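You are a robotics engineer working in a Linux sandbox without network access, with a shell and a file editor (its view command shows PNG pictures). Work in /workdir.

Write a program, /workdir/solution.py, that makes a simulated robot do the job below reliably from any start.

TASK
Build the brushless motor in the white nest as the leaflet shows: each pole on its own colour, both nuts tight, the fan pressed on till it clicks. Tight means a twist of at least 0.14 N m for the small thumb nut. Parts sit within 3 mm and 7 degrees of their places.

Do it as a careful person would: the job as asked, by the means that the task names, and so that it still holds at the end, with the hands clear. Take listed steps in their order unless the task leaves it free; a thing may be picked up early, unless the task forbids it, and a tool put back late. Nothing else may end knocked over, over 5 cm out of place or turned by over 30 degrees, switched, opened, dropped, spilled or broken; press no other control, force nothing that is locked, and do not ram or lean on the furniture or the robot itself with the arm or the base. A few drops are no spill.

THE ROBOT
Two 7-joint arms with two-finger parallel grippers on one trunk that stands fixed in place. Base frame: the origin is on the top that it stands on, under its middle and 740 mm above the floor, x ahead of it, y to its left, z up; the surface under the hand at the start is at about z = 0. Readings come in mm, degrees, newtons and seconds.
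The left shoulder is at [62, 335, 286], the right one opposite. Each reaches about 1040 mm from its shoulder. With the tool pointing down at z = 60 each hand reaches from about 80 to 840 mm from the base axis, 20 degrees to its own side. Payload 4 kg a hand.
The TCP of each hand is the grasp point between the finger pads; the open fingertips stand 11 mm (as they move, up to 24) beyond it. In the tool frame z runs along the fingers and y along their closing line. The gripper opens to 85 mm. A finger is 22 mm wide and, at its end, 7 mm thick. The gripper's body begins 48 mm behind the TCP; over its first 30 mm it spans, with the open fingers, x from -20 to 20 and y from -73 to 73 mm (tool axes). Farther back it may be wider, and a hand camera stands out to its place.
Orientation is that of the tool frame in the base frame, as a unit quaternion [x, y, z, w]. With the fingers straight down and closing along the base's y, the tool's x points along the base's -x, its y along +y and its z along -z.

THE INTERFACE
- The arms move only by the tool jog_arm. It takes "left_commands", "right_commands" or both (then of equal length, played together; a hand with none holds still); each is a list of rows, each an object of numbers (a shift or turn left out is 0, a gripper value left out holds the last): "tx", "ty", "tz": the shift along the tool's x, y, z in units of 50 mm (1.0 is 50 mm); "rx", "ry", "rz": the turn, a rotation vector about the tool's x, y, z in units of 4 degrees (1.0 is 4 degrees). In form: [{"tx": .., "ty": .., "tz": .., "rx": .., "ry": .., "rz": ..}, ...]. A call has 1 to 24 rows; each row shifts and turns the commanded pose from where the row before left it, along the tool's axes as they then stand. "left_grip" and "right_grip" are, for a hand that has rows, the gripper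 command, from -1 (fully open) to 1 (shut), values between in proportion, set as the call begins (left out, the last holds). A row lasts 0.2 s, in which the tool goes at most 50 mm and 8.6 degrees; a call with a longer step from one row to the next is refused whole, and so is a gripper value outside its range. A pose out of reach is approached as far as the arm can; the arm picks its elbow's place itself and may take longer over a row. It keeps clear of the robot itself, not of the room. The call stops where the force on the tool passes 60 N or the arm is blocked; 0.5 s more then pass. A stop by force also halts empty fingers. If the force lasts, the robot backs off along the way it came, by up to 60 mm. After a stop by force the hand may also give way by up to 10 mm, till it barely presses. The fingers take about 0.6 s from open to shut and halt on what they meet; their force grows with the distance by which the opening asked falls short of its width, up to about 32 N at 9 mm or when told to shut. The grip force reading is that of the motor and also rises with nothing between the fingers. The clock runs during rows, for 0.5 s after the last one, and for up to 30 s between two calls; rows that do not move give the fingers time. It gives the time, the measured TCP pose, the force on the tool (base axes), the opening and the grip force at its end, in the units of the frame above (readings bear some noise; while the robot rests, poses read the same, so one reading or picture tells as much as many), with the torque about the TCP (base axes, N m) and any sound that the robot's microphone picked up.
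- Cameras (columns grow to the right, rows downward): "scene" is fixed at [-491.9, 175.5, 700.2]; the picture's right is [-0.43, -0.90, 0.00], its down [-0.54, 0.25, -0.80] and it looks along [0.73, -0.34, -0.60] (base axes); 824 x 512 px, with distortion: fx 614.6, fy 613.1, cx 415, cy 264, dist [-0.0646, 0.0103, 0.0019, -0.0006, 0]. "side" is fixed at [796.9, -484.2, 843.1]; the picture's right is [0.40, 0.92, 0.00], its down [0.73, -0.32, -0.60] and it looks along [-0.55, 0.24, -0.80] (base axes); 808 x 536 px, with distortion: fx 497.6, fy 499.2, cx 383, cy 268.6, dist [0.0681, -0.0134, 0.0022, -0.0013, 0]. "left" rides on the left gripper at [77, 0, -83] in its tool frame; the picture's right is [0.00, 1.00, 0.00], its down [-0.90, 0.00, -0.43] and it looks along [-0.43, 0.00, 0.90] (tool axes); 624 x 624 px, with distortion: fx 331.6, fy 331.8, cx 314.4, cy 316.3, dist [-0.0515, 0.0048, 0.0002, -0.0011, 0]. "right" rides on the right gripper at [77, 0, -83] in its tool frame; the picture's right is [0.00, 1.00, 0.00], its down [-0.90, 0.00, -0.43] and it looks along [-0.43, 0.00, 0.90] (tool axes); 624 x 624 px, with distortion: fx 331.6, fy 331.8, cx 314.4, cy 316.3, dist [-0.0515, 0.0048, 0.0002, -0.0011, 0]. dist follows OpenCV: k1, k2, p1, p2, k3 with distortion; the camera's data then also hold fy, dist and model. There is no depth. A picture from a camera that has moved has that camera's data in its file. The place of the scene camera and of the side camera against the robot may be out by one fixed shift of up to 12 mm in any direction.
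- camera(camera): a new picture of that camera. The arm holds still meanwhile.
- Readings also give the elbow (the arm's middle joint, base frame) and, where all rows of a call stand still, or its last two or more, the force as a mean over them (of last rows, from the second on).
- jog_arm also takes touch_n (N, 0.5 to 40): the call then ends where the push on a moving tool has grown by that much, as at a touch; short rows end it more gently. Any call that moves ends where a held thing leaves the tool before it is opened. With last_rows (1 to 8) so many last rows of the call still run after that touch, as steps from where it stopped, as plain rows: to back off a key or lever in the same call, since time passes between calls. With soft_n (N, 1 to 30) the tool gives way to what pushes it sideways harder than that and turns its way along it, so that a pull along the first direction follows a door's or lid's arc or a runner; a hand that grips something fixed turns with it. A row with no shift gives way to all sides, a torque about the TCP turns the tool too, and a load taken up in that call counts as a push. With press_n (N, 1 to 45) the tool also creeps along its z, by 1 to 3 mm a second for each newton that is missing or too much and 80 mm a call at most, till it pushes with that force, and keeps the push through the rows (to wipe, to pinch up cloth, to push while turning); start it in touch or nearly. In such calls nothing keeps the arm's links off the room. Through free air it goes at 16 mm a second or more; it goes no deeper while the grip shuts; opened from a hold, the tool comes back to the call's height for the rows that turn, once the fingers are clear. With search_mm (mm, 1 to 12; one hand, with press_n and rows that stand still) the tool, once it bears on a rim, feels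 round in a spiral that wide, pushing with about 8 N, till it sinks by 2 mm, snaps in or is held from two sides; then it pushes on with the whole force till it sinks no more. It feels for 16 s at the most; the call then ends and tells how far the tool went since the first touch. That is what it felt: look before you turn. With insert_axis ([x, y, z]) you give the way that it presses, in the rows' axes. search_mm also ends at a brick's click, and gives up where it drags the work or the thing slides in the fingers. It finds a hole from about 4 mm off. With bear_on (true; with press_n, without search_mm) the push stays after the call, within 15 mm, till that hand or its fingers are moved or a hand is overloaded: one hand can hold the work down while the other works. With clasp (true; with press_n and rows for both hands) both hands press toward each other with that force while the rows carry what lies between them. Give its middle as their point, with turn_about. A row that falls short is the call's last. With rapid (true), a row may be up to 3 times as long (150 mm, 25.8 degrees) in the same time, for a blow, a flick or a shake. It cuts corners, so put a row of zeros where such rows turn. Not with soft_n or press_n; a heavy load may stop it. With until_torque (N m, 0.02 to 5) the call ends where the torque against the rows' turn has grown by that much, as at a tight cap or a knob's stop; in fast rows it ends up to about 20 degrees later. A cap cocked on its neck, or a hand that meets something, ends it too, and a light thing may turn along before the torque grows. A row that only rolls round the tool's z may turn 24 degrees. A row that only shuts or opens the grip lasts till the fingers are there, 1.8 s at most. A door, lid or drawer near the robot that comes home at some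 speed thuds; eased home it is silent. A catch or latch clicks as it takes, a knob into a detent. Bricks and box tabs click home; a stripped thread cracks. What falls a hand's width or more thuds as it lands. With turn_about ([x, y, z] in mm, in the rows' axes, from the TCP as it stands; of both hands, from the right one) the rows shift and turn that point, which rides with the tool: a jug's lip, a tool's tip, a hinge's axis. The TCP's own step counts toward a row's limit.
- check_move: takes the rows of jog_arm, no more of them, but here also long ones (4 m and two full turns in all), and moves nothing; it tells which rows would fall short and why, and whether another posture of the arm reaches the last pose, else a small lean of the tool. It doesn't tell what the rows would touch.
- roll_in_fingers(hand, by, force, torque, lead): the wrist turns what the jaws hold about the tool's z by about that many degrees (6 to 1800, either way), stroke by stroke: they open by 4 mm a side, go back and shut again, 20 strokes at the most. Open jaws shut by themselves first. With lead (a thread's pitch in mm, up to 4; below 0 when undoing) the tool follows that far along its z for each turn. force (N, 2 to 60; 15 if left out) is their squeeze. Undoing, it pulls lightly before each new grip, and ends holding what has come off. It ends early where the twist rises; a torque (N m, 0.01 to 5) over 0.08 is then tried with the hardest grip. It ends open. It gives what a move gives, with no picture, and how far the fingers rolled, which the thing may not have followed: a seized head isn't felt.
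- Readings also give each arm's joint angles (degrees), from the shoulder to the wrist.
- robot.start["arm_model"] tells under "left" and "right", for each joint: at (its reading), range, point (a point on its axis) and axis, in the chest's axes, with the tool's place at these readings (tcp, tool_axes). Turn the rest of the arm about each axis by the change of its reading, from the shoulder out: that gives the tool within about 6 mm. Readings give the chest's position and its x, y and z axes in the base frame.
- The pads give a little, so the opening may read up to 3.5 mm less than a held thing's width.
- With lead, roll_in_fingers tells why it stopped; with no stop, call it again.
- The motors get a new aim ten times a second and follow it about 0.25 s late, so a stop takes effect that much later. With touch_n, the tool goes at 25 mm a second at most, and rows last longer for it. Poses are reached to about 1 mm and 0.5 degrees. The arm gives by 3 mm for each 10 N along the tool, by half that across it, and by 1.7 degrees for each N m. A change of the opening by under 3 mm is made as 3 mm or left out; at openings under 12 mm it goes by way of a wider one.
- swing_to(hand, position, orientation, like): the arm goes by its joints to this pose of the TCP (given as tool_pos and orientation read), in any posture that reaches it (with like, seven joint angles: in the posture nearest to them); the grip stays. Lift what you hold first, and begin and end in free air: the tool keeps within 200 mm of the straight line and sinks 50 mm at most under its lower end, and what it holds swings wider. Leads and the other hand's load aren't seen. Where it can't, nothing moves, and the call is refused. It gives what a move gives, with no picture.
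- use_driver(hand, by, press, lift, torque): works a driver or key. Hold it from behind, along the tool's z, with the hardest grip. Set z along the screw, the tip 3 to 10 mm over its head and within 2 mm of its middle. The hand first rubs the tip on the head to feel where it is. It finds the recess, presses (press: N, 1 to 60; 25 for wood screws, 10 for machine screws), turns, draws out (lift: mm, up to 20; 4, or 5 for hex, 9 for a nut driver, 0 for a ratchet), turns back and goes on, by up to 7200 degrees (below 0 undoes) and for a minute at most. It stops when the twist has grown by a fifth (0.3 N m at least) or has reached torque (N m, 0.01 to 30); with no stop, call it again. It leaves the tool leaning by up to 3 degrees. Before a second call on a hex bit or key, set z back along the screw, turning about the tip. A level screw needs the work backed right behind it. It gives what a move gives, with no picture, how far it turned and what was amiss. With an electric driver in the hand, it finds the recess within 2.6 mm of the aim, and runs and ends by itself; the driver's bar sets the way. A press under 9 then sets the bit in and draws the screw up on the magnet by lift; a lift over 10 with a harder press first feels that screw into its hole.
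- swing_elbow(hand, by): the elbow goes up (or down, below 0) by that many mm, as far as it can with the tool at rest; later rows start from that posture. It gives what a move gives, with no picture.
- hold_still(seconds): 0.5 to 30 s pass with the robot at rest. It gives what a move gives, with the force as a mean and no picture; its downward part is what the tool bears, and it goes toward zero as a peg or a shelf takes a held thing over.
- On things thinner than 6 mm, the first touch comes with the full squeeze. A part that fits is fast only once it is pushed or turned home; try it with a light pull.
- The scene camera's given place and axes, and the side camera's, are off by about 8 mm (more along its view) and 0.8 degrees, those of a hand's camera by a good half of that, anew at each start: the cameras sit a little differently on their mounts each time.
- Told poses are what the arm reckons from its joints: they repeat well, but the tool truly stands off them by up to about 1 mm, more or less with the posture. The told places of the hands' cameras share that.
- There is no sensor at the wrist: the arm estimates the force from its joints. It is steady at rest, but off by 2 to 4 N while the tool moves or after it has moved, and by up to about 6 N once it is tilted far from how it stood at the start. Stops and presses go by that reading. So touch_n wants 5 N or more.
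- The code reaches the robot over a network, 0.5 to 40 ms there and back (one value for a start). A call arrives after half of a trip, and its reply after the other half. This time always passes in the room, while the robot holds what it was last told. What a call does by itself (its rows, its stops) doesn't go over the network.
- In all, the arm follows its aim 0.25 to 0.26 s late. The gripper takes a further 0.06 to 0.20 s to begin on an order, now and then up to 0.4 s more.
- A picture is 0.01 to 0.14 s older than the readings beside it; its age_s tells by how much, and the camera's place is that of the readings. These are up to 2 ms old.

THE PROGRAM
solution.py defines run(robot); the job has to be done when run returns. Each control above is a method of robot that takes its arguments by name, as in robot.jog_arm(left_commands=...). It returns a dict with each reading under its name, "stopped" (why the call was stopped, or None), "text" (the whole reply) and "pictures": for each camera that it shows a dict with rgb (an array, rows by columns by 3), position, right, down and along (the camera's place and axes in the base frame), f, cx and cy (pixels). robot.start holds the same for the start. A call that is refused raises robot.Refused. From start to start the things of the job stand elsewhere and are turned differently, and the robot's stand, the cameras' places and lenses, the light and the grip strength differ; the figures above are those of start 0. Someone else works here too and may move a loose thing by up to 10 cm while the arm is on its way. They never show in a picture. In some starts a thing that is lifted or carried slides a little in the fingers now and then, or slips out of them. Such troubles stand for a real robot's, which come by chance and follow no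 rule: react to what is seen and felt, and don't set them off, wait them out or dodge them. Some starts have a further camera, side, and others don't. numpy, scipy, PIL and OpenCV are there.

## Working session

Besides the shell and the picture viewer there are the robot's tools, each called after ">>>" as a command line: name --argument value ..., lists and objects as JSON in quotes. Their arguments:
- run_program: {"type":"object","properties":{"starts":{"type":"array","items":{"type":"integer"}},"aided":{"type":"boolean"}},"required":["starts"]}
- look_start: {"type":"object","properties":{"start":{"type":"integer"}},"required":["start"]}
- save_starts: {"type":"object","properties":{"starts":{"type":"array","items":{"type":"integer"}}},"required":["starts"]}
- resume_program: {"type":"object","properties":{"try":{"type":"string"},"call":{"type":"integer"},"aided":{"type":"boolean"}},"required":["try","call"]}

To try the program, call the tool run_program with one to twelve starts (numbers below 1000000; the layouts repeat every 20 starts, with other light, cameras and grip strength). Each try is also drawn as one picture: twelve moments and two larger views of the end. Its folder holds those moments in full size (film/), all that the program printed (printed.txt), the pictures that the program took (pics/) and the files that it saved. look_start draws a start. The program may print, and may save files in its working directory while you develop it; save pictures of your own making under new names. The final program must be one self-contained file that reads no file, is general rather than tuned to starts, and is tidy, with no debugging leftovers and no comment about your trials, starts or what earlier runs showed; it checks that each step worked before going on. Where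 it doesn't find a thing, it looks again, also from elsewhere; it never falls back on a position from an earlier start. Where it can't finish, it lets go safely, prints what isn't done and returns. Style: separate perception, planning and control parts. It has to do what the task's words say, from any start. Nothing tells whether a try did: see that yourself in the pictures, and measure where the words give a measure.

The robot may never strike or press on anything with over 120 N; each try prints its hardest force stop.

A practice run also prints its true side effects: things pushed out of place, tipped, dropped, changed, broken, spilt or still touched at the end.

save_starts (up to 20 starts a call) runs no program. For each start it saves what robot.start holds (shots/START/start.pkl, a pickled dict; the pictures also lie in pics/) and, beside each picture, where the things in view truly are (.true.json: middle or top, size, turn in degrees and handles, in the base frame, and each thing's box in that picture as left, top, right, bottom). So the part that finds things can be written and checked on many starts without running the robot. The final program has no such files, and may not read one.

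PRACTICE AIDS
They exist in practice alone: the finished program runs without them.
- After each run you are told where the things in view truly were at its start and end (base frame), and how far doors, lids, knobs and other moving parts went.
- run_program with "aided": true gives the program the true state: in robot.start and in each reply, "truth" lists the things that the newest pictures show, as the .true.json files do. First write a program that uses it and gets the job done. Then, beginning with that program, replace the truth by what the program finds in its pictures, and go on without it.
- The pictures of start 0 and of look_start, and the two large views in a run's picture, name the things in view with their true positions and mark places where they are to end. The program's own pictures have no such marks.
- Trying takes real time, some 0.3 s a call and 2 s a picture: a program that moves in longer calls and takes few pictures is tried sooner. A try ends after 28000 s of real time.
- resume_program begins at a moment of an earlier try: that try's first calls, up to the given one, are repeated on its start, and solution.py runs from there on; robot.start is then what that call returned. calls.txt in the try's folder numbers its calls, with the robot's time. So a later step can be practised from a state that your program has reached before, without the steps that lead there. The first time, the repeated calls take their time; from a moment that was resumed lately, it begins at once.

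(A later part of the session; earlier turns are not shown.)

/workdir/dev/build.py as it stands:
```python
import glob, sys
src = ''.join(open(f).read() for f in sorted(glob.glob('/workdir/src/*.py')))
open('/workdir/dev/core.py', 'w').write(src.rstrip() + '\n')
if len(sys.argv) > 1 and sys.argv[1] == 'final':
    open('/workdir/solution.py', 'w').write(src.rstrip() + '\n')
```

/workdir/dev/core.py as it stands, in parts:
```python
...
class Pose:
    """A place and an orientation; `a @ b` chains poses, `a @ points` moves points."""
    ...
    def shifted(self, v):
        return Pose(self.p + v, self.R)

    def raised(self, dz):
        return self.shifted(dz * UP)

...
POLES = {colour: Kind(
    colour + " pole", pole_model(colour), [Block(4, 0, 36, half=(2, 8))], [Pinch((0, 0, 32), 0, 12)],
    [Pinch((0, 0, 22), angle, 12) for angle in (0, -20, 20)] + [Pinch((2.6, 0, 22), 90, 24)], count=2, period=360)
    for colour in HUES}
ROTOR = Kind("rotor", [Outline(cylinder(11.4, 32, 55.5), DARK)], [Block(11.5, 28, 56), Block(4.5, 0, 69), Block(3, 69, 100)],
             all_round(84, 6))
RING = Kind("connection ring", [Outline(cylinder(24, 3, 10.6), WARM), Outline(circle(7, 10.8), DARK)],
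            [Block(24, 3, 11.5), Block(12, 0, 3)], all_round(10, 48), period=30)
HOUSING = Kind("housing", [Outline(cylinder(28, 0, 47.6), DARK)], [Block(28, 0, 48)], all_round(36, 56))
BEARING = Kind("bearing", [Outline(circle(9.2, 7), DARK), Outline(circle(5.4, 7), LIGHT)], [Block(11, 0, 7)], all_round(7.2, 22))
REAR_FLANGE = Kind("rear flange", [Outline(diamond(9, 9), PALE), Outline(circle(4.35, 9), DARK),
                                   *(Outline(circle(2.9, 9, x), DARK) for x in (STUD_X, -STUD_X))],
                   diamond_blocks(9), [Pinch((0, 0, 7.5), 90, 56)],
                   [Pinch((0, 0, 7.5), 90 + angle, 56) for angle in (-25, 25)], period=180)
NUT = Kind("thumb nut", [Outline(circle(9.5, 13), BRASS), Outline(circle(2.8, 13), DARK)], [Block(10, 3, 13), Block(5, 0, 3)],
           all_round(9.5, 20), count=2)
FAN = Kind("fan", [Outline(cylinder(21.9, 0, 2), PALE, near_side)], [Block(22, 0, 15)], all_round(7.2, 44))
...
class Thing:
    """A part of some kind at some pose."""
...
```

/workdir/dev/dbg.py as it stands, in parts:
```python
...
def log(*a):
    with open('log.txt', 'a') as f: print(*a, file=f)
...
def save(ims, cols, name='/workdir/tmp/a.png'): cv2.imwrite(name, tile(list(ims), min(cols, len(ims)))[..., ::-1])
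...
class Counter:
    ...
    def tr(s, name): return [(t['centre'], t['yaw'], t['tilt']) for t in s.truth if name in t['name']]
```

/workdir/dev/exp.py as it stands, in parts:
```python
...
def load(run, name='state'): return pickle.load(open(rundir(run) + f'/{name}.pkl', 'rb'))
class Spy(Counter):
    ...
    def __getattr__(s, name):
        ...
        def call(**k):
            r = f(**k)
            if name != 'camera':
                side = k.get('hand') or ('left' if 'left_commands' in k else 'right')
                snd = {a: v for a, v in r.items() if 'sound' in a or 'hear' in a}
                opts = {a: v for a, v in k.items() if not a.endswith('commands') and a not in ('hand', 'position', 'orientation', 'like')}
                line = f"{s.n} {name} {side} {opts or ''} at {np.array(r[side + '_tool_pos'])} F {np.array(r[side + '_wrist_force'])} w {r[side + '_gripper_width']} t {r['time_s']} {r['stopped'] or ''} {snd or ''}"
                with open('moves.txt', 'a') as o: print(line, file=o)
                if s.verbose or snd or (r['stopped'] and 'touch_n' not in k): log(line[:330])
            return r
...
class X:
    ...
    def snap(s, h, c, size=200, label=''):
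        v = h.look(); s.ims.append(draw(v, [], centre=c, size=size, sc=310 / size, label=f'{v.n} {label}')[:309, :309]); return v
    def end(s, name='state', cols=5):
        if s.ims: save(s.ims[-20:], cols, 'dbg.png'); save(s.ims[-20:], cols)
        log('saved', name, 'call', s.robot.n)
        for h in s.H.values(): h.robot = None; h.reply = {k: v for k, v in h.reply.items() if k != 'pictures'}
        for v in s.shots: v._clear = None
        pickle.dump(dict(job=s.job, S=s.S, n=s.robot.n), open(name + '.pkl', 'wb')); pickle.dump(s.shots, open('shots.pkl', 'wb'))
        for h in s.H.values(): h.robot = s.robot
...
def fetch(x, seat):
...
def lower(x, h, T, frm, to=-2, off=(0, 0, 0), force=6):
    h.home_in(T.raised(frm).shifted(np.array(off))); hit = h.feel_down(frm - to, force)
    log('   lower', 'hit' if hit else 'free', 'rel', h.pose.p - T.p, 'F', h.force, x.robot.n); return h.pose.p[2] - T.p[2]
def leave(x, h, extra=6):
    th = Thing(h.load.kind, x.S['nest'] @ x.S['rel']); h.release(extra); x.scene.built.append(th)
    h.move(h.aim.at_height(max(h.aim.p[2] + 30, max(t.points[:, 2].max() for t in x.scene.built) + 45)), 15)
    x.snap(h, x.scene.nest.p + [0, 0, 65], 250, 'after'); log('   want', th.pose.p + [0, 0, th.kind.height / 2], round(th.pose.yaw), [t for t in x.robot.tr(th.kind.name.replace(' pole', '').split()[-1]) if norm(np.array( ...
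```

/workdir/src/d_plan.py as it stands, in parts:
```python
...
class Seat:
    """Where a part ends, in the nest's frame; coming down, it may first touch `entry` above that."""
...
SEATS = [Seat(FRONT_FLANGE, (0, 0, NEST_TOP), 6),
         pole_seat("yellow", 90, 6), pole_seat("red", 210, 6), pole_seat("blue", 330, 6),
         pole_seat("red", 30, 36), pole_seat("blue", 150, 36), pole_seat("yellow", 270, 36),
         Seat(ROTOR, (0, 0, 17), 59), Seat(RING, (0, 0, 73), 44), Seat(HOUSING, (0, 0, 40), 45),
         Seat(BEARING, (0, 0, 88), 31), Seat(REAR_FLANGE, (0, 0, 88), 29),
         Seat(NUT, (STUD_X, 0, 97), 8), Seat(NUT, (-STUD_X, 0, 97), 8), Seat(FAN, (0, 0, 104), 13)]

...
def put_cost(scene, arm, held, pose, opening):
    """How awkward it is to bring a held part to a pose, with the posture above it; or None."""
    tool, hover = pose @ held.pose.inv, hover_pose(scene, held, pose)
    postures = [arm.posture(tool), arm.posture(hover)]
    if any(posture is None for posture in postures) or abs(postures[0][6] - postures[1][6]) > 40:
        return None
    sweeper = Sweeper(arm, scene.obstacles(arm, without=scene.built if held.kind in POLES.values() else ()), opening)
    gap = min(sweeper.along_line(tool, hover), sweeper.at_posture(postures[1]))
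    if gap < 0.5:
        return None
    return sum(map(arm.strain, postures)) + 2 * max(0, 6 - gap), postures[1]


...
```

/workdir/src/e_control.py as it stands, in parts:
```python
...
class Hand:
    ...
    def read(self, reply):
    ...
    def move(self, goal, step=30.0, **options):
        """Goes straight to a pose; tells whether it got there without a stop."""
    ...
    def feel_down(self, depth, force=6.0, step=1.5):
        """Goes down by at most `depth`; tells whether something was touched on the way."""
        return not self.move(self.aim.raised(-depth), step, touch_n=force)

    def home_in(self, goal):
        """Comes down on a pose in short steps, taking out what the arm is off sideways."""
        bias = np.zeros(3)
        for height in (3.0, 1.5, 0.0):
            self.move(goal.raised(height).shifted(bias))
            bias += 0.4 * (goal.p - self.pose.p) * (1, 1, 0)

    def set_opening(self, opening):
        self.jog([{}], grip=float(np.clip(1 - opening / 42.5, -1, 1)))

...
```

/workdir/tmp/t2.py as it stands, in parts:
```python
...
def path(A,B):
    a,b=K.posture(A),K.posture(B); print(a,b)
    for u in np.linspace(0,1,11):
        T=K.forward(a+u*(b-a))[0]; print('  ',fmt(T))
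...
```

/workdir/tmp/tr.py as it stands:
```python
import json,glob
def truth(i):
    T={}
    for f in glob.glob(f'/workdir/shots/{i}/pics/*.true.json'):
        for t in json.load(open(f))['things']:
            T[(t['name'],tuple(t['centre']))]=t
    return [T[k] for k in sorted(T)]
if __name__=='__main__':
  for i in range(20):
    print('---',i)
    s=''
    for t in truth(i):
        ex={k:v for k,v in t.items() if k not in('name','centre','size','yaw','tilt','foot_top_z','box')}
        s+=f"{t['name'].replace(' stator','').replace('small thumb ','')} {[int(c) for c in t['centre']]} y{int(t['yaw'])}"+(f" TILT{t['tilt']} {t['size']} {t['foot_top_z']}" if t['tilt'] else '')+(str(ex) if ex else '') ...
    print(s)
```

```bash
cd /workdir; for d in runs/024*; do cut -c1-600 $d/log.txt; done
```

```text
296 jog_arm left  at [299.3  50.1 137.9] F [-0.3  0.5 -1.8] w 21.5 t 435.4  
time_s: 435.4
left_tool_pos: [299.3, 50.1, 137.9]
left_orientation: [0.991, -0.133, 0.002, 0.0]
left_wrist_force: [-0.3, 0.5, -1.8]
left_mean force: [-0.28, 0.41, -1.79]
left_wrist_torque: [-0.04, -0.09, -0.1]
left_gripper_width: 21.5
left_grasp_force: 41.1
left_joint angles: [50.1, 21.4, 1.0, 115.7, -0.4, 42.8, -33.5]
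left_elbow: [163.0, 216.1, 678.0]
right_tool_pos: [10.9, -605.9, 340.3]
right_orientation: [-0.643, 0.766, 0.002, 0.0]
right_wrist_force: [2.2, -1.1, 0.6]
right_mean force: [2.24, -1.09, 0.57]
right_wrist_torque: [0.25, 0.24, 0.11]
right_gripper_width: 64.8
right_grasp_force: 0.1
right_joint angles: [-93.5, -4.1, 6.2, 104.3, 0.6, 79.9, -0.4]
right_elbow: [56.1, -300.0, 705.9]
left joints allow a turn about the tool's z of: [280.0, -210.0]
chest position: [-0.1, -0.0, 285.8]
chest axes: [[1.0, 0.0, 0.0], [0.0, 1.0, 0.0], [0.0, 0.0, 1.0]]
297 jog_arm left {'press_n': 15, 'search_mm': 3} at [298.5  50.8 133.3] F [0.7 0.  5.1] w 21.5 t 452.5  
time_s: 452.5
left_tool_pos: [298.5, 50.8, 133.3]
left_orientation: [0.991, -0.132, 0.001, 0.002]
left_wrist_force: [0.7, 0.0, 5.1]
left_mean force: [-0.73, 0.01, 6.98]
left_wrist_torque: [0.16, -0.11, -0.09]
left_gripper_width: 21.5
left_grasp_force: 40.6
left_joint angles: [49.6, 21.7, 0.5, 116.3, -0.4, 41.8, -33.6]
left_elbow: [165.1, 215.0, 676.8]
right_tool_pos: [10.9, -605.9, 340.3]
right_orientation: [-0.643, 0.766, 0.002, 0.0]
right_wrist_force: [2.3, -1.0, 0.6]
right_mean force: [2.26, 
[-0.82  0.49 20.18] ['stopped', 'text', 'time_s', 'left_tool_pos', 'left_orientation', 'left_wrist_force', 'left_mean force', 'left_wrist_torque', 'left_gripper_width', 'left_grasp_force', 'left_joint angles', 'left_elbow', 'right_tool_pos', 'right_orientation', 'right_wrist_force', 'right_mean force', 'right_wrist_torque', 'right_gripper_width', 'right_grasp_force', 'right_joint angles', 'right_elbow', "left joints allow a turn about the tool's z of", 'the left tool went since the first touch', 'chest position', 'chest axes', 'truth', 'pictures']
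[([299.0, 51.0, 112.0], -116.0, 0)] [([300.0, 50.0, 64.0], -87.0, 1)]
saved state call 298
```

```bash
cd /workdir; ls runs/024*/film runs/024*/pics; cat runs/024*/calls.txt | tail -6; cat > tmp/t6.py <<'EOF'
import sys; sys.path.insert(0,'/workdir/dev')
from exp import *
a=pickle.load(open('runs/023_start46/shots.pkl','rb'))[-1]; b=pickle.load(open('runs/024_start46/shots.pkl','rb'))[-1]
save([np.ascontiguousarray(v.rgb[::-1,::-1]) for v in (a,b)],2)
EOF
python3 tmp/t6.py
```

```text
runs/024_start46/film:
00_321s.png
01_339s.png
02_339s.png
03_358s.png
04_379s.png
05_379s.png
06_405s.png
07_405s.png
08_426s.png
09_452s.png
10_452s.png
11_452s.png

runs/024_start46/pics:
332_left.json
332_left.png
336_left.json
336_left.png
293 431.8 s jog_arm
294 434.2 s jog_arm
295 434.2 s camera
296 435.4 s jog_arm
297 452.5 s jog_arm
298 452.5 s camera
```

View /workdir/tmp/a.png

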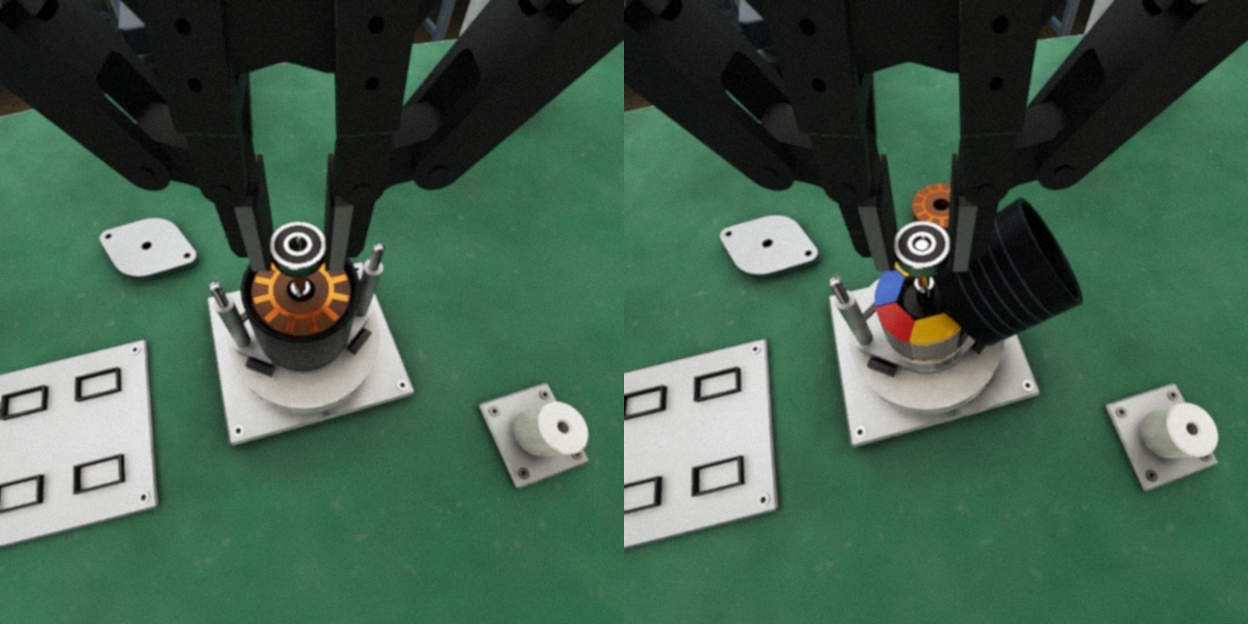

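```bash
cd /workdir; cat > solution.py <<'EOF'
import sys
sys.path.insert(0, '/workdir/dev')
from exp import *
def run(robot):
    x = X(robot, '023_start46', 'state'); h = x.job.busy; x.robot.verbose = True
    T = x.S['nest'] @ x.S['rel'] @ h.load.pose.inv
    for k in range(16):
        h.move(h.aim.raised(-(1 if k < 6 else 3))) if False else h.jog([{'tz': (1 if k < 6 else 3) / 50}])
        log(h.pose.p - T.p, h.reply['left_wrist_torque'])
        if h.force[2] > 20: break
    x.snap(h, x.scene.nest.p + [0, 0, 85], 250, 'in'); log(x.robot.tr('bearing'), x.robot.tr('rotor'))
    x.end()
EOF
```

```text
(no output)
```

>>> resume_program --try "023_start46" --call 295 --aided true

```text
start 46: the program ran to its end; ended at 446 s after 17 calls; force stops 0; side effects: bl bearing is still touched; bl housing is still touched; picture: runs/025_start46/film.png
truly, at the start (base frame, mm): front flange middle [295.0, 221.0, 36.0], turned -85.0 degrees; red stator pole middle [398.0, -255.0, 18.0], turned -56.0 degrees; yellow stator pole middle [400.0, -12.0, 18.0], turned 109.0 degrees; blue stator pole middle [270.0, -23.0, 18.0], turned -172.0 degrees; red stator pole middle [309.0, -72.0, 22.0], turned -118.0 degrees; yellow stator pole middle [505.0, -277.0, 18.0], turned 121.0 degrees; blue stator pole middle [175.0, -141.0, 18.0], turned 180.0 degrees; magnet rotor middle [395.0, 175.0, 56.0], turned -90.0 degrees; connection ring middle [167.0, 91.0, 6.0], turned -87.0 degrees; stator housing middle [415.0, 267.0, 24.0], turned 111.0 degrees; rear bearing middle [233.0, -133.0, 4.0], turned -115.0 degrees; rear flange middle [188.0, -51.0, 5.0], turned 59.0 degrees; small thumb nut middle [429.0, -314.0, 7.0], turned 25.0 degrees; small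 thumb nut middle [289.0, -275.0, 7.0], turned 132.0 degrees; cooling fan middle [383.0, 402.0, 8.0], turned 87.0 degrees; leaflet middle [648.0, 59.0, 133.0], turned -82.0 degrees
truly, at the end (base frame, mm): front flange middle [300.0, 50.0, 68.0], turned -91.0 degrees; red stator pole middle [310.0, 34.0, 58.0], turned -60.0 degrees; yellow stator pole middle [318.0, 50.0, 58.0], turned 1.0 degrees; blue stator pole middle [309.0, 70.0, 59.0], turned 61.0 degrees; red stator pole middle [291.0, 66.0, 58.0], turned 122.0 degrees; yellow stator pole middle [281.0, 50.0, 58.0], turned 179.0 degrees; blue stator pole middle [291.0, 34.0, 58.0], turned -121.0 degrees; magnet rotor middle [301.0, 49.0, 64.0], turned -88.0 degrees; connection ring middle [190.0, 90.0, 6.0], turned -73.0 degrees; stator housing middle [304.0, 94.0, 79.0], turned -180.0 degrees; rear bearing middle [301.0, 47.0, 91.0], turned -116.0 degrees; rear flange middle [188.0, -51.0, 5.0], turned 59.0 degrees; small thumb nut middle [429.0, -314.0, 7.0], turned 25.0 degrees; small thumb nut middle [289.0, -275.0, 7.0], turned 132.0 degrees; cooling fan middle [383.0, 402.0, 8.0], turned 87.0 degrees; leaflet middle [648.0, 59.0, 133.0], turned -82.0 degrees
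```

```bash
cd /workdir; for d in runs/025*; do cut -c1-200 $d/log.txt | paste - - ; done
```

```text
296 jog_arm left  at [299.6  49.7 137.8] F [-0.3  0.6  0.7] w 21.5 t 435.0  	[ 0.28 -0.61 24.68] [-0.04, -0.08, -0.1]
297 jog_arm left  at [299.8  49.6 137.8] F [-0.7  1.2  3.2] w 21.5 t 435.7  	[ 0.48 -0.71 24.68] [-0.02, -0.08, -0.1]
298 jog_arm left  at [300.2  49.6 137.7] F [-1.   0.8  5.5] w 21.5 t 436.4  	[ 0.88 -0.71 24.58] [-0.06, -0.03, -0.17]
299 jog_arm left  at [300.3  49.5 137.6] F [-1.6  1.4  7.9] w 21.5 t 437.1  	[ 0.98 -0.81 24.48] [-0.05, -0.13, -0.18]
300 jog_arm left  at [299.8  49.2 137.6] F [-0.9  2.8  9.7] w 21.5 t 437.8  	[ 0.48 -1.11 24.48] [-0.09, -0.12, -0.2]
301 jog_arm left  at [299.9  49.3 137.6] F [-1.   2.8 11.9] w 21.5 t 438.5  	[ 0.58 -1.01 24.48] [-0.09, -0.13, -0.21]
302 jog_arm left  at [300.   49.5 134.4] F [ 0.7  3.2 11.7] w 21.5 t 439.2  	[ 0.68 -0.81 21.28] [-0.24, 0.23, -0.18]
303 jog_arm left  at [300.5  48.6 134.3] F [ 0.   2.7 16.6] w 21.5 t 439.9  	[ 1.18 -1.71 21.18] [-0.28, 0.09, -0.18]
304 jog_arm left  at [300.7  48.1 131.3] F [-1.   1.5 19.3] w 21.5 t 440.6  	[ 1.38 -2.21 18.18] [0.05, -0.04, -0.09]
305 jog_arm left  at [300.3  48.7 128.4] F [-1.2  1.5 19.5] w 21.5 t 441.4  	[ 0.98 -1.61 15.28] [0.17, -0.1, -0.11]
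306 jog_arm left  at [300.9  48.4 126. ] F [-1.3  1.9 19.2] w 21.5 t 442.1  	[ 1.58 -1.91 12.88] [-0.03, -0.04, -0.05]
307 jog_arm left  at [300.5  48.7 122.8] F [-1.9  1.9 18.1] w 21.5 t 442.8  	[ 1.18 -1.61  9.68] [-0.04, -0.16, 0.0]
308 jog_arm left  at [300.9  49.  119.6] F [-2.2  1.4 18.3] w 21.5 t 443.5  	[ 1.58 -1.31  6.48] [-0.03, -0.13, 0.06]
309 jog_arm left  at [300.6  49.  116.4] F [-1.8  0.4 18.7] w 21.5 t 444.2  	[ 1.28 -1.31  3.28] [0.21, 0.15, -0.17]
310 jog_arm left  at [301.   47.8 114.3] F [-1.5 -0.1 18.5] w 21.5 t 444.9  	[ 1.68 -2.51  1.18] [0.26, 0.09, -0.07]
311 jog_arm left  at [300.9  47.9 112.2] F [-1.8  0.5 21.2] w 21.5 t 445.6  	[ 1.58 -2.41 -0.92] [0.13, -0.07, -0.13]
[([301.0, 47.0, 91.0], -116.0, 0)] [([301.0, 49.0, 64.0], -88.0, 3)]	saved state call 312
```

```bash
cd /workdir; ls runs/025*/pics runs/025*/film; cat > tmp/t6.py <<'EOF'
import sys; sys.path.insert(0,'/workdir/dev')
from exp import *
fs=sorted(glob.glob('runs/025*/pics/*left.png')); F=sorted(glob.glob('runs/025*/film/*'))
save([cv2.resize(cv2.imread(f)[::-1,::-1,::-1],(400,400)) for f in fs[:2]]+[cv2.resize(cv2.imread(f)[100:300,240:440,::-1],(400,400)) for f in F[5:11]],4); print(cv2.imread(F[0]).shape)
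EOF
python3 tmp/t6.py; diff <(head -295 runs/025*/calls.txt) <(head -295 runs/023*/calls.txt) | head
```

```text
runs/025_start46/film:
00_434s.png
01_434s.png
02_434s.png
03_434s.png
04_434s.png
05_434s.png
06_446s.png
07_446s.png
08_446s.png
09_446s.png
10_446s.png
11_446s.png

runs/025_start46/pics:
333_left.json
333_left.png
350_left.json
350_left.png
(400, 640, 3)
295c295
< 295 434.2 s camera
---
> 295 441.5 s camera
```

View /workdir/tmp/a.png

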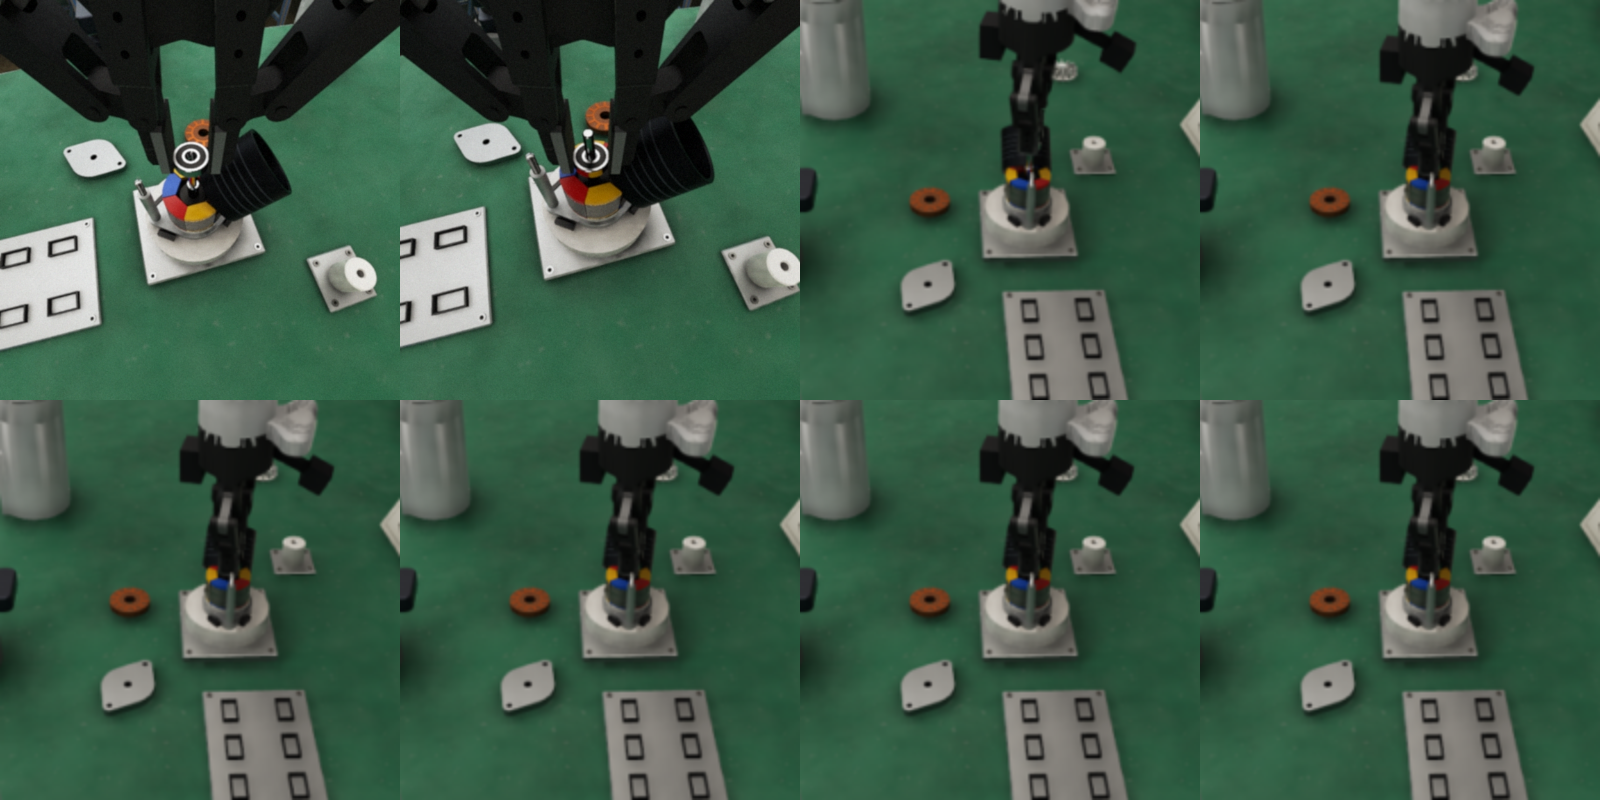

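```bash
cd /workdir; cat > tmp/t6.py <<'EOF'
import sys; sys.path.insert(0,'/workdir/dev')
from exp import *
F=sorted(glob.glob('runs/024*/film/*'))
save([cv2.resize(cv2.imread(f)[110:290,230:410,::-1],(300,300)) for f in [F[i] for i in (1,3,4,6,8)]],5)
EOF
python3 tmp/t6.py; paste <(sed -n 218,295p runs/024*/calls.txt) <(sed -n 218,295p runs/023*/calls.txt) | awk '$2!=$6' | head -3; awk '$1>=238 && $1<=272' runs/023*/moves.txt | cut -c1-110 | grep -v "jog_arm right  at"
```

```text
241 364.3 s swing_to	241 364.9 s swing_to
242 365.0 s jog_arm	242 365.6 s jog_arm
243 365.0 s camera	243 365.6 s camera
238 jog_arm right {'right_grip': 1.0} at [166.3  90.   25. ] F [0.8 0.8 1. ] w 47.7 t 361.6  
241 swing_to right  at [300.8  49.8 184.2] F [-0.2 -0.8  0.2] w 47.7 t 364.9  
247 jog_arm right {'touch_n': 8} at [300.1  49.6  97.4] F [ 0.7 -1.1  1.8] w 47.7 t 373.3 stopped in row 24 (r
249 jog_arm right {'right_grip': -0.3105882352941176} at [300.   49.6  97.3] F [ 0.8 -0.7  0.9] w 56.2 t 374.2
252 jog_arm right {'right_grip': -0.6941176470588235} at [299.5  49.  158.8] F [ 1.2 -1.   0. ] w 72.5 t 379.3
253 swing_to right  at [414.7 267.4  98.5] F [ 1.6 -1.   1.6] w 72.5 t 383.2  
256 jog_arm right {'touch_n': 8} at [414.6 267.6  51.6] F [1.  0.  0.3] w 72.5 t 386.3  
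260 jog_arm right {'right_grip': 1.0} at [414.8 267.6  49.3] F [1.9 0.4 1.6] w 55.9 t 390.0  
263 swing_to right  at [299.8  50.4 178.3] F [ 1.4 -0.2 -0.1] w 55.9 t 394.4  
268 jog_arm right {'touch_n': 8} at [300.2  49.6  89.3] F [ 0.7 -1.2  1.5] w 55.9 t 402.1 stopped in row 23 (r
270 jog_arm right {'right_grip': -0.5035294117647058} at [300.2  49.6  89.2] F [ 0.7 -0.9  1.3] w 64.0 t 403.2
```

View /workdir/tmp/a.png

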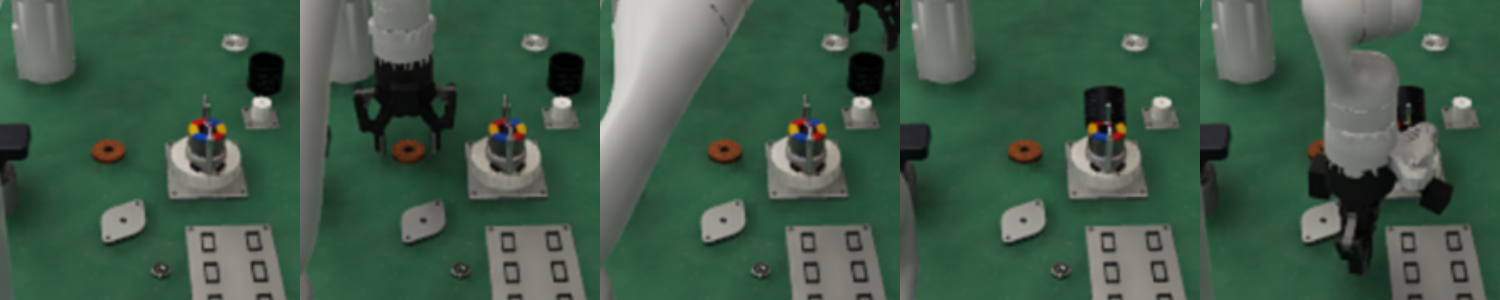

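```bash
cd /workdir
python3 - <<'EOF'
s=open('src/d_plan.py').read()
s=s.replace("Seat(ROTOR, (0, 0, 17), 59), Seat(RING, (0, 0, 73), 44), Seat(HOUSING, (0, 0, 40), 45),","Seat(ROTOR, (0, 0, 14), 62), Seat(RING, (0, 0, 72), 42), Seat(HOUSING, (0, 0, 40), 44),")
s=s.replace("Seat(BEARING, (0, 0, 88), 31), Seat(REAR_FLANGE, (0, 0, 88), 29),","Seat(BEARING, (0, 0, 83), 31), Seat(REAR_FLANGE, (0, 0, 88), 26),")
s=s.replace("Seat(FAN, (0, 0, 104), 13)","Seat(FAN, (0, 0, 104), 10)")
s=s.replace("without=scene.built if held.kind in POLES.values() else ()","without=scene.built if held.kind in (*POLES.values(), BEARING) else ()")
open('src/d_plan.py','w').write(s)
s=open('src/e_control.py').read()
s=s.replace('''    def set_opening(''','''    def push_to(self, goal, force):
        """Pushes straight down on a pose till it bears that force there or on the way."""
        rest = self.force[2]
        for _ in range(40):
            missing = force - (self.force[2] - rest)
            if missing < 1 or self.pose.p[2] < goal.p[2] - 3:
                break
            off = (goal.p - self.pose.p) * (1, 1, 0)
            self.move(self.aim.shifted(0.4 * off).raised(-np.clip(0.3 * missing, 1, 3.5)))

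    def set_opening(''')
open('src/e_control.py','w').write(s)
s=open('dev/exp.py').read()
s=s.replace("snd = {a: v for a, v in r.items() if 'sound' in a or 'hear' in a}","snd = {a: v for a, v in r.items() if not a.startswith(('left_', 'right_', 'chest', 'left joints', 'right joints')) and a not in ('stopped', 'text', 'time_s', 'truth', 'pictures')}")
open('dev/exp.py','w').write(s)
EOF
python3 dev/build.py
cat > solution.py <<'EOF'
import sys
sys.path.insert(0, '/workdir/dev')
from exp import *
def run(robot):
    x = X(robot, '022_start46', 'h7'); h = x.job.busy; x.S['rel'] = x.S['rel'].raised(-3)
    T = x.S['nest'] @ x.S['rel'] @ h.load.pose.inv
    for k, seat in list(enumerate(SEATS))[7:]:
        x.show = k > 10
        if k > 7: h, T = fetch(x, seat); x.end(f'h{k}')
        z = lower(x, h, T, seat.entry + 4, -8, force=8)
        x.robot.verbose = k > 9
        if seat.kind in (BEARING, REAR_FLANGE):
            h.push_to(T, 35); z = h.pose.p[2] - T.p[2]; h.move(h.pose)
        if k > 9: x.snap(h, x.scene.nest.p + [0, 0, 85], 250, 'in')
        if seat.kind is NUT:
            h.load = None
            for _ in range(4):
                r = x.robot.roll_in_fingers(hand=h.side, by=1800, lead=0.8, torque=0.2); h.aim = None; h.read(r); log(x.robot.tr('nut'), [l for l in r['text'].split('\n') if not l.startswith(('left', 'right', 'chest'))])
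                x.snap(h, x.scene.nest.p + [0, 0, 85], 250, 'rolled')
                if h.pose.p[2] - T.p[2] < 0.5 or r['stopped']: break
            h.load = Thing(NUT, Pose()); z = 0
            x.end('nut'); return
        x.robot.verbose = False
        if z > 6: x.end(); return
        x.S['rel'] = x.S['rel'].raised(z)
        leave(x, h, 6); x.end(f's{k + 1}')
EOF
```

```text
(no output)
```

>>> resume_program --try "022_start46" --call 217 --aided true

```text
start 46: the program ran to its end; ended at 686 s after 147 calls; force stops 0; side effects: none; picture: runs/026_start46/film.png
truly, at the start (base frame, mm): front flange middle [295.0, 221.0, 36.0], turned -85.0 degrees; red stator pole middle [398.0, -255.0, 18.0], turned -56.0 degrees; yellow stator pole middle [400.0, -12.0, 18.0], turned 109.0 degrees; blue stator pole middle [270.0, -23.0, 18.0], turned -172.0 degrees; red stator pole middle [309.0, -72.0, 22.0], turned -118.0 degrees; yellow stator pole middle [505.0, -277.0, 18.0], turned 121.0 degrees; blue stator pole middle [175.0, -141.0, 18.0], turned 180.0 degrees; magnet rotor middle [395.0, 175.0, 56.0], turned -90.0 degrees; connection ring middle [167.0, 91.0, 6.0], turned -87.0 degrees; stator housing middle [415.0, 267.0, 24.0], turned 111.0 degrees; rear bearing middle [233.0, -133.0, 4.0], turned -115.0 degrees; rear flange middle [188.0, -51.0, 5.0], turned 59.0 degrees; small thumb nut middle [429.0, -314.0, 7.0], turned 25.0 degrees; small thumb nut middle [289.0, -275.0, 7.0], turned 132.0 degrees; cooling fan middle [383.0, 402.0, 8.0], turned 87.0 degrees; leaflet middle [648.0, 59.0, 133.0], turned -82.0 degrees
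truly, at the end (base frame, mm): front flange middle [300.0, 50.0, 68.0], turned -89.0 degrees; red stator pole middle [310.0, 34.0, 58.0], turned -60.0 degrees; yellow stator pole middle [319.0, 50.0, 58.0], turned 1.0 degrees; blue stator pole middle [309.0, 66.0, 58.0], turned 61.0 degrees; red stator pole middle [291.0, 66.0, 58.0], turned 121.0 degrees; yellow stator pole middle [282.0, 50.0, 58.0], turned -179.0 degrees; blue stator pole middle [291.0, 34.0, 58.0], turned -119.0 degrees; magnet rotor middle [300.0, 50.0, 64.0], turned -93.0 degrees; connection ring middle [300.0, 50.0, 78.0], turned -87.0 degrees; stator housing middle [300.0, 50.0, 64.0], turned 166.0 degrees; rear bearing middle [301.0, 50.0, 90.0], turned -120.0 degrees; rear flange middle [300.0, 50.0, 93.0], turned 91.0 degrees; small thumb nut middle [429.0, -314.0, 7.0], turned 25.0 degrees; small thumb nut middle [300.0, 86.0, 104.0], turned -165.0 degrees; cooling fan middle [383.0, 402.0, 8.0], turned 87.0 degrees; leaflet middle [648.0, 59.0, 133.0], turned -82.0 degrees
```

```bash
cd /workdir; for d in runs/026*; do cut -c1-400 $d/log.txt; done
```

```text
221 jog_arm left {'touch_n': 8} at [300.1  50.8 115.8] F [-1.2 -0.1  1. ] w 5.9 t 328.5 stopped in row 24 (left hand): the force on the tool changed by as much as was asked; the commanded pose now lies on the row's line, as far along as the tool got {'stopped in row 24 (left hand)': "the force on the tool changed by as much as w
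   lower hit rel [-0.28  0.28  0.16] F [-1.2 -0.1  1. ] 221
   want [300.4   50.34  64.13] -90 [([300.0, 50.0, 64.0], -88.0, 0)]
saved s8 call 224
--- connection ring right 20.1 [167.  91.   0.] call 224
   width 47.7 held [-0.41 -0.03 24.74]
saved h8 call 242
246 jog_arm right {'touch_n': 8} at [300.   50.8  97.2] F [ 0.8 -0.8  1.6] w 47.7 t 374.0 stopped in row 24 (right hand): the force on the tool changed by as much as was asked; the commanded pose now lies on the row's line, as far along as the tool got {'stopped in row 24 (right hand)': "the force on the tool changed by as much 
   lower hit rel [0.2  0.85 0.5 ] F [ 0.8 -0.8  1.6] 246
   want [299.84  49.61  78.21] -90 [([300.0, 50.0, 78.0], -88.0, 0)]
saved s9 call 249
--- housing right 5.3 [415. 267.   0.] call 249
   width 55.9 held [ 0.16  0.04 50.  ]
saved h9 call 262
266 jog_arm right {'touch_n': 8} at [300.3  50.   90.1] F [ 0.6 -0.8  1.6] w 55.9 t 403.1 stopped in row 24 (right hand): the force on the tool changed by as much as was asked; the commanded pose now lies on the row's line, as far along as the tool got {'stopped in row 24 (right hand)': "the force on the tool changed by as much 
   lower hit rel [0.38 0.23 0.15] F [ 0.6 -0.8  1.6] 266
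   want [299.9   49.74  64.1 ] -195 [([300.0, 50.0, 64.0], 165.0, 0)]
saved s10 call 269
--- bearing left 12.9 [ 233. -133.    0.] call 269
   width 21.5 held [-0.64  0.01 25.79]
saved h10 call 287
291 jog_arm left {'touch_n': 8} at [300.7  49.6 138.3] F [-1.5 -0.8  0.2] w 21.5 t 441.4 stopped in row 6 (left hand): the force on the tool changed by as much as was asked; the commanded pose now lies on the row's line, as far along as the tool got {'stopped in row 6 (left hand)': "the force on the tool changed by as much as wa
   lower hit rel [ 0.65 -0.42 29.56] F [-1.5 -0.8  0.2] 291
292 jog_arm left  at [300.4  49.6 138.2] F [-1.3 -0.9  5.8] w 21.5 t 442.1  
293 jog_arm left  at [300.7  49.4 136.4] F [-1.6  0.2  9.5] w 21.5 t 442.8  
294 jog_arm left  at [300.7  49.2 134.8] F [-1.8  1.4 15.3] w 21.5 t 443.5  
295 jog_arm left  at [301.2  48.8 133.7] F [-2.   0.4 18.1] w 21.5 t 444.2  
296 jog_arm left  at [300.4  49.4 129.9] F [-1.  -0.3 17.2] w 21.5 t 444.9  
297 jog_arm left  at [300.3  49.2 126.7] F [-1.1  0.2 18.7] w 21.5 t 445.6  
298 jog_arm left  at [300.3  49.8 122.6] F [-1.3 -0.2 18.1] w 21.5 t 446.4  
299 jog_arm left  at [300.1  50.  119.5] F [-1.8 -0.8 18.4] w 21.5 t 447.1  
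300 jog_arm left  at [300.5  50.  115.8] F [-1.2  0.  19.7] w 21.5 t 447.8  
301 jog_arm left  at [300.4  50.  112.6] F [-1.4 -0.1 19.1] w 21.5 t 448.5  
302 jog_arm left  at [300.3  49.7 111.1] F [-1.7  0.5 22.9] w 21.5 t 449.2  
303 jog_arm left  at [300.9  50.4 108.1] F [-1.7  1.8 25.7] w 21.1 t 449.9  
304 jog_arm left  at [300.9  50.4 108.1] F [-1.2  3.4 30.4] w 21.1 t 450.6  
305 jog_arm left  at [300.9  50.3 108.1] F [-1.9  4.4 35.1] w 21.1 t 451.3  
306 jog_arm left  at [300.9  50.3 108.1] F [-1.5  4.  32.8] w 21.1 t 452.1  
   want [299.38  50.23  85.81] -105 [([300.0, 50.0, 90.0], -120.0, 0)]
saved s11 call 310
--- rear flange left 7.6 [188. -51.   0.] call 310
   fit 314 rear flange: moved(tool) [ 0.2   0.18 -1.08] dyaw -0.2 score 0.96 len 552 at [187.74 -51.08   1.08]
   fit 321 rear flange: moved(tool) [0.08 0.01 0.44] dyaw 0.0 score 0.93 len 573 at [187.78 -51.2    0.64]
   width 55.9 held [-0.13  0.01 21.72]
   fit 325 rear flange: moved(tool) [-0.06  0.01  0.63] dyaw 0.0 score 1.00 len 570 at [299.34  50.19 128.45]
   fit 325 model: moved(tool) [-0.63  0.02  0.05] dyaw 0.3 score 0.92 len 128 at [300.03  50.69  -0.05]
saved h11 call 325
329 jog_arm left {'touch_n': 8} at [300.2  50.  111.1] F [-3.3  0.4  0.8] w 55.9 t 482.6 stopped in row 21 (left hand): the force on the tool changed by as much as was asked; the commanded pose now lies on the row's line, as far along as the tool got {'stopped in row 21 (left hand)': "the force on the tool changed by as much as 
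   lower hit rel [ 0.2  -0.49  1.44] F [-3.3  0.4  0.8] 329
330 jog_arm left  at [300.2  50.  111.1] F [-4.7 -0.1  7.3] w 55.9 t 483.3  
331 jog_arm left  at [300.2  50.  111.1] F [-6.3  1.9 16.7] w 55.9 t 484.1  
332 jog_arm left  at [300.2  50.  111.1] F [-7.4  3.3 23.7] w 55.9 t 484.8  
333 jog_arm left  at [300.2  50.  110.7] F [-7.   4.7 31.6] w 55.9 t 485.5  
334 jog_arm left  at [300.2  50.  110.6] F [-7.8  3.7 33.9] w 55.9 t 486.2  
335 jog_arm left  at [300.3  50.3 110.1] F [-8.2  4.2 35.5] w 55.9 t 486.9  
336 jog_arm left  at [300.4  50.3 110.1] F [-7.6  3.3 31.5] w 55.9 t 487.6  
   want [300.03  50.69  92.88] -270 [([300.0, 50.0, 68.0], -89.0, 0), ([301.0, 50.0, 93.0], 90.0, 0)]
saved s12 call 340
--- thumb nut left 8.6 [ 289. -275.    0.] call 340
   fit 343 thumb nut: moved(tool) [-0.38 -0.17 -0.04] dyaw 0.2 score 0.53 len 150 at [ 289.4  -275.09    0.04]
   fit 350 thumb nut: moved(tool) [ 0.66  0.09 -0.83] dyaw -0.0 score 0.53 len 140 at [ 288.77 -275.28    0.87]
   width 20.0 held [-0.04 -0.04 27.16]
   fit 353 thumb nut: moved(tool) [ 0.65  0.03 -1.24] dyaw -0.0 score 0.87 len 141 at [300.03  85.29 130.68]
   fit 353 model: moved(tool) [-0.05  0.1   0.06] dyaw -0.2 score 0.66 len 136 at [299.94  50.11  -0.06]
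saved h12 call 353
357 jog_arm left {'touch_n': 8} at [300.   86.6 129. ] F [-1.2 -0.1  0.2] w 20.0 t 514.3 stopped in row 8 (left hand): the force on the tool changed by as much as was asked; the commanded pose now lies on the row's line, as far along as the tool got {'stopped in row 8 (left hand)': "the force on the tool changed by as much as wa
   lower hit rel [-0.2   0.54  4.89] F [-1.2 -0.1  0.2] 357
359 roll_in_fingers left {'by': 1800, 'lead': 0.8, 'torque': 0.2} at [299.8  86.7 126.9] F [-1.1  0.6 -1.4] w 29.6 t 576.0  {'fingers rolled': 910.0, 'strokes': 6}
[([429.0, -314.0, 7.0], 25.0, 0), ([300.0, 87.0, 106.0], 18.0, 0)] ['time_s: 576.0', 'fingers rolled: 910.0', 'strokes: 6']
361 roll_in_fingers left {'by': 1800, 'lead': 0.8, 'torque': 0.2} at [300.   87.2 124.9] F [-0.4 -0.2 -1.2] w 30.7 t 647.2  {'fingers rolled': 900.0, 'strokes': 6}
[([429.0, -314.0, 7.0], 25.0, 0), ([300.0, 87.0, 104.0], -163.0, 0)] ['time_s: 647.2', 'fingers rolled: 900.0', 'strokes: 6']
363 roll_in_fingers left {'by': 1800, 'lead': 0.8, 'torque': 0.2} at [299.4  87.  124.1] F [-0.8  0.6 -0.1] w 29.6 t 685.9 the twist at the wrist rose to the torque asked for {'fingers rolled': 322.0, 'strokes': 4}
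[([429.0, -314.0, 7.0], 25.0, 0), ([300.0, 86.0, 104.0], -165.0, 0)] ['time_s: 685.9', 'fingers rolled: 322.0', 'strokes: 4', 'stopped: the twist at the wrist rose to the torque asked for']
saved nut call 364
```

```bash
cd /workdir; cp tmp/a.png tmp/b.png
python3 - <<'EOF'
s=open('src/d_plan.py').read()
s=s.replace("Seat(BEARING, (0, 0, 83), 31), Seat(REAR_FLANGE, (0, 0, 88), 26),","Seat(BEARING, (0, 0, 86.5), 27.5), Seat(REAR_FLANGE, (0, 0, 89), 25),")
s=s.replace("97), 8)","98), 7)")
open('src/d_plan.py','w').write(s)
s=open('dev/exp.py').read()
s=s.replace("('left_', 'right_', 'chest', 'left joints', 'right joints')) and a not in ('stopped', ","('left_', 'right_', 'chest', 'left joints', 'right joints', 'stopped')) and a not in (")
s=s.replace("{r['stopped'] or ''} {snd","{(r['stopped'] or '')[:110]} {snd")
open('dev/exp.py','w').write(s)
EOF
python3 dev/build.py
cat > solution.py <<'EOF'
import sys
sys.path.insert(0, '/workdir/dev')
from exp import *
def run(robot):
    x = X(robot, '026_start46', 'nut'); h = x.job.busy; x.show = False
    log([t for t in x.robot.truth if 'nut' in t['name']])
    x.robot.verbose = True
    r = x.robot.roll_in_fingers(hand=h.side, by=120, lead=0.8, torque=0.2); h.aim = None; h.load = None; h.read(r); h.load = Thing(NUT, Pose())
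    x.robot.verbose = False
    leave(x, h, 3)
    h, T = fetch(x, SEATS[13]); z = lower(x, h, T, 11, -8, force=8); h.load = None
    for _ in range(4):
        r = x.robot.roll_in_fingers(hand=h.side, by=1800, lead=0.8, torque=0.2); h.aim = None; h.read(r)
        if r['stopped']: break
    h.load = Thing(NUT, Pose()); leave(x, h, 3); x.end('s14'); x.show = True
    h, T = fetch(x, SEATS[14]); x.end('h14'); z = lower(x, h, T, 14, -8, force=8); x.snap(h, x.scene.nest.p + [0, 0, 105], 250, 'in')
    x.S['rel'] = x.S['rel'].raised(z); leave(x, h, 8)
    top = (x.S['nest'] @ x.S['rel']).p + [0, 0, 15]
    h.set_opening(0); P = Pose(top + [0, 0, 24], h.aim.R); h.home_in(P.raised(4)); x.robot.verbose = True
    h.feel_down(10); h.push_to(P.raised(-20), 50); x.snap(h, top, 250, 'pressed'); h.move(h.pose.raised(40)); x.snap(h, top, 250, 'end'); log(x.robot.tr('fan'))
    x.end()
EOF
```

```text
(no output)
```

>>> resume_program --try "026_start46" --call 364 --aided true

```text
start 46: the program ran to its end; ended at 951 s after 70 calls; force stops 0; side effects: none; picture: runs/027_start46/film.png
truly, at the start (base frame, mm): front flange middle [295.0, 221.0, 36.0], turned -85.0 degrees; red stator pole middle [398.0, -255.0, 18.0], turned -56.0 degrees; yellow stator pole middle [400.0, -12.0, 18.0], turned 109.0 degrees; blue stator pole middle [270.0, -23.0, 18.0], turned -172.0 degrees; red stator pole middle [309.0, -72.0, 22.0], turned -118.0 degrees; yellow stator pole middle [505.0, -277.0, 18.0], turned 121.0 degrees; blue stator pole middle [175.0, -141.0, 18.0], turned 180.0 degrees; magnet rotor middle [395.0, 175.0, 56.0], turned -90.0 degrees; connection ring middle [167.0, 91.0, 6.0], turned -87.0 degrees; stator housing middle [415.0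, 267.0, 24.0], turned 111.0 degrees; rear bearing middle [233.0, -133.0, 4.0], turned -115.0 degrees; rear flange middle [188.0, -51.0, 5.0], turned 59.0 degrees; small thumb nut middle [429.0, -314.0, 7.0], turned 25.0 degrees; small thumb nut middle [289.0, -275.0, 7.0], turned 132.0 degrees; cooling fan middle [383.0, 402.0, 8.0], turned 87.0 degrees; leaflet middle [648.0, 59.0, 133.0], turned -82.0 degrees
truly, at the end (base frame, mm): front flange middle [300.0, 50.0, 68.0], turned -89.0 degrees; red stator pole middle [310.0, 34.0, 58.0], turned -60.0 degrees; yellow stator pole middle [318.0, 50.0, 58.0], turned 0.0 degrees; blue stator pole middle [309.0, 66.0, 58.0], turned 60.0 degrees; red stator pole middle [290.0, 65.0, 58.0], turned 121.0 degrees; yellow stator pole middle [281.0, 49.0, 58.0], turned -179.0 degrees; blue stator pole middle [291.0, 33.0, 58.0], turned -120.0 degrees; connection ring middle [300.0, 49.0, 78.0], turned -88.0 degrees; stator housing middle [300.0, 50.0, 64.0], turned 166.0 degrees; rear bearing middle [299.0, 50.0, 90.0], turned -120.0 degrees; rear flange middle [300.0, 50.0, 93.0], turned 91.0 degrees; small thumb nut middle [300.0, 14.0, 104.0], turned 24.0 degrees; small thumb nut middle [299.0, 86.0, 104.0], turned 178.0 degrees; cooling fan middle [300.0, 49.0, 112.0], turned 75.0 degrees; leaflet middle [648.0, 59.0, 133.0], turned -82.0 degrees
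```

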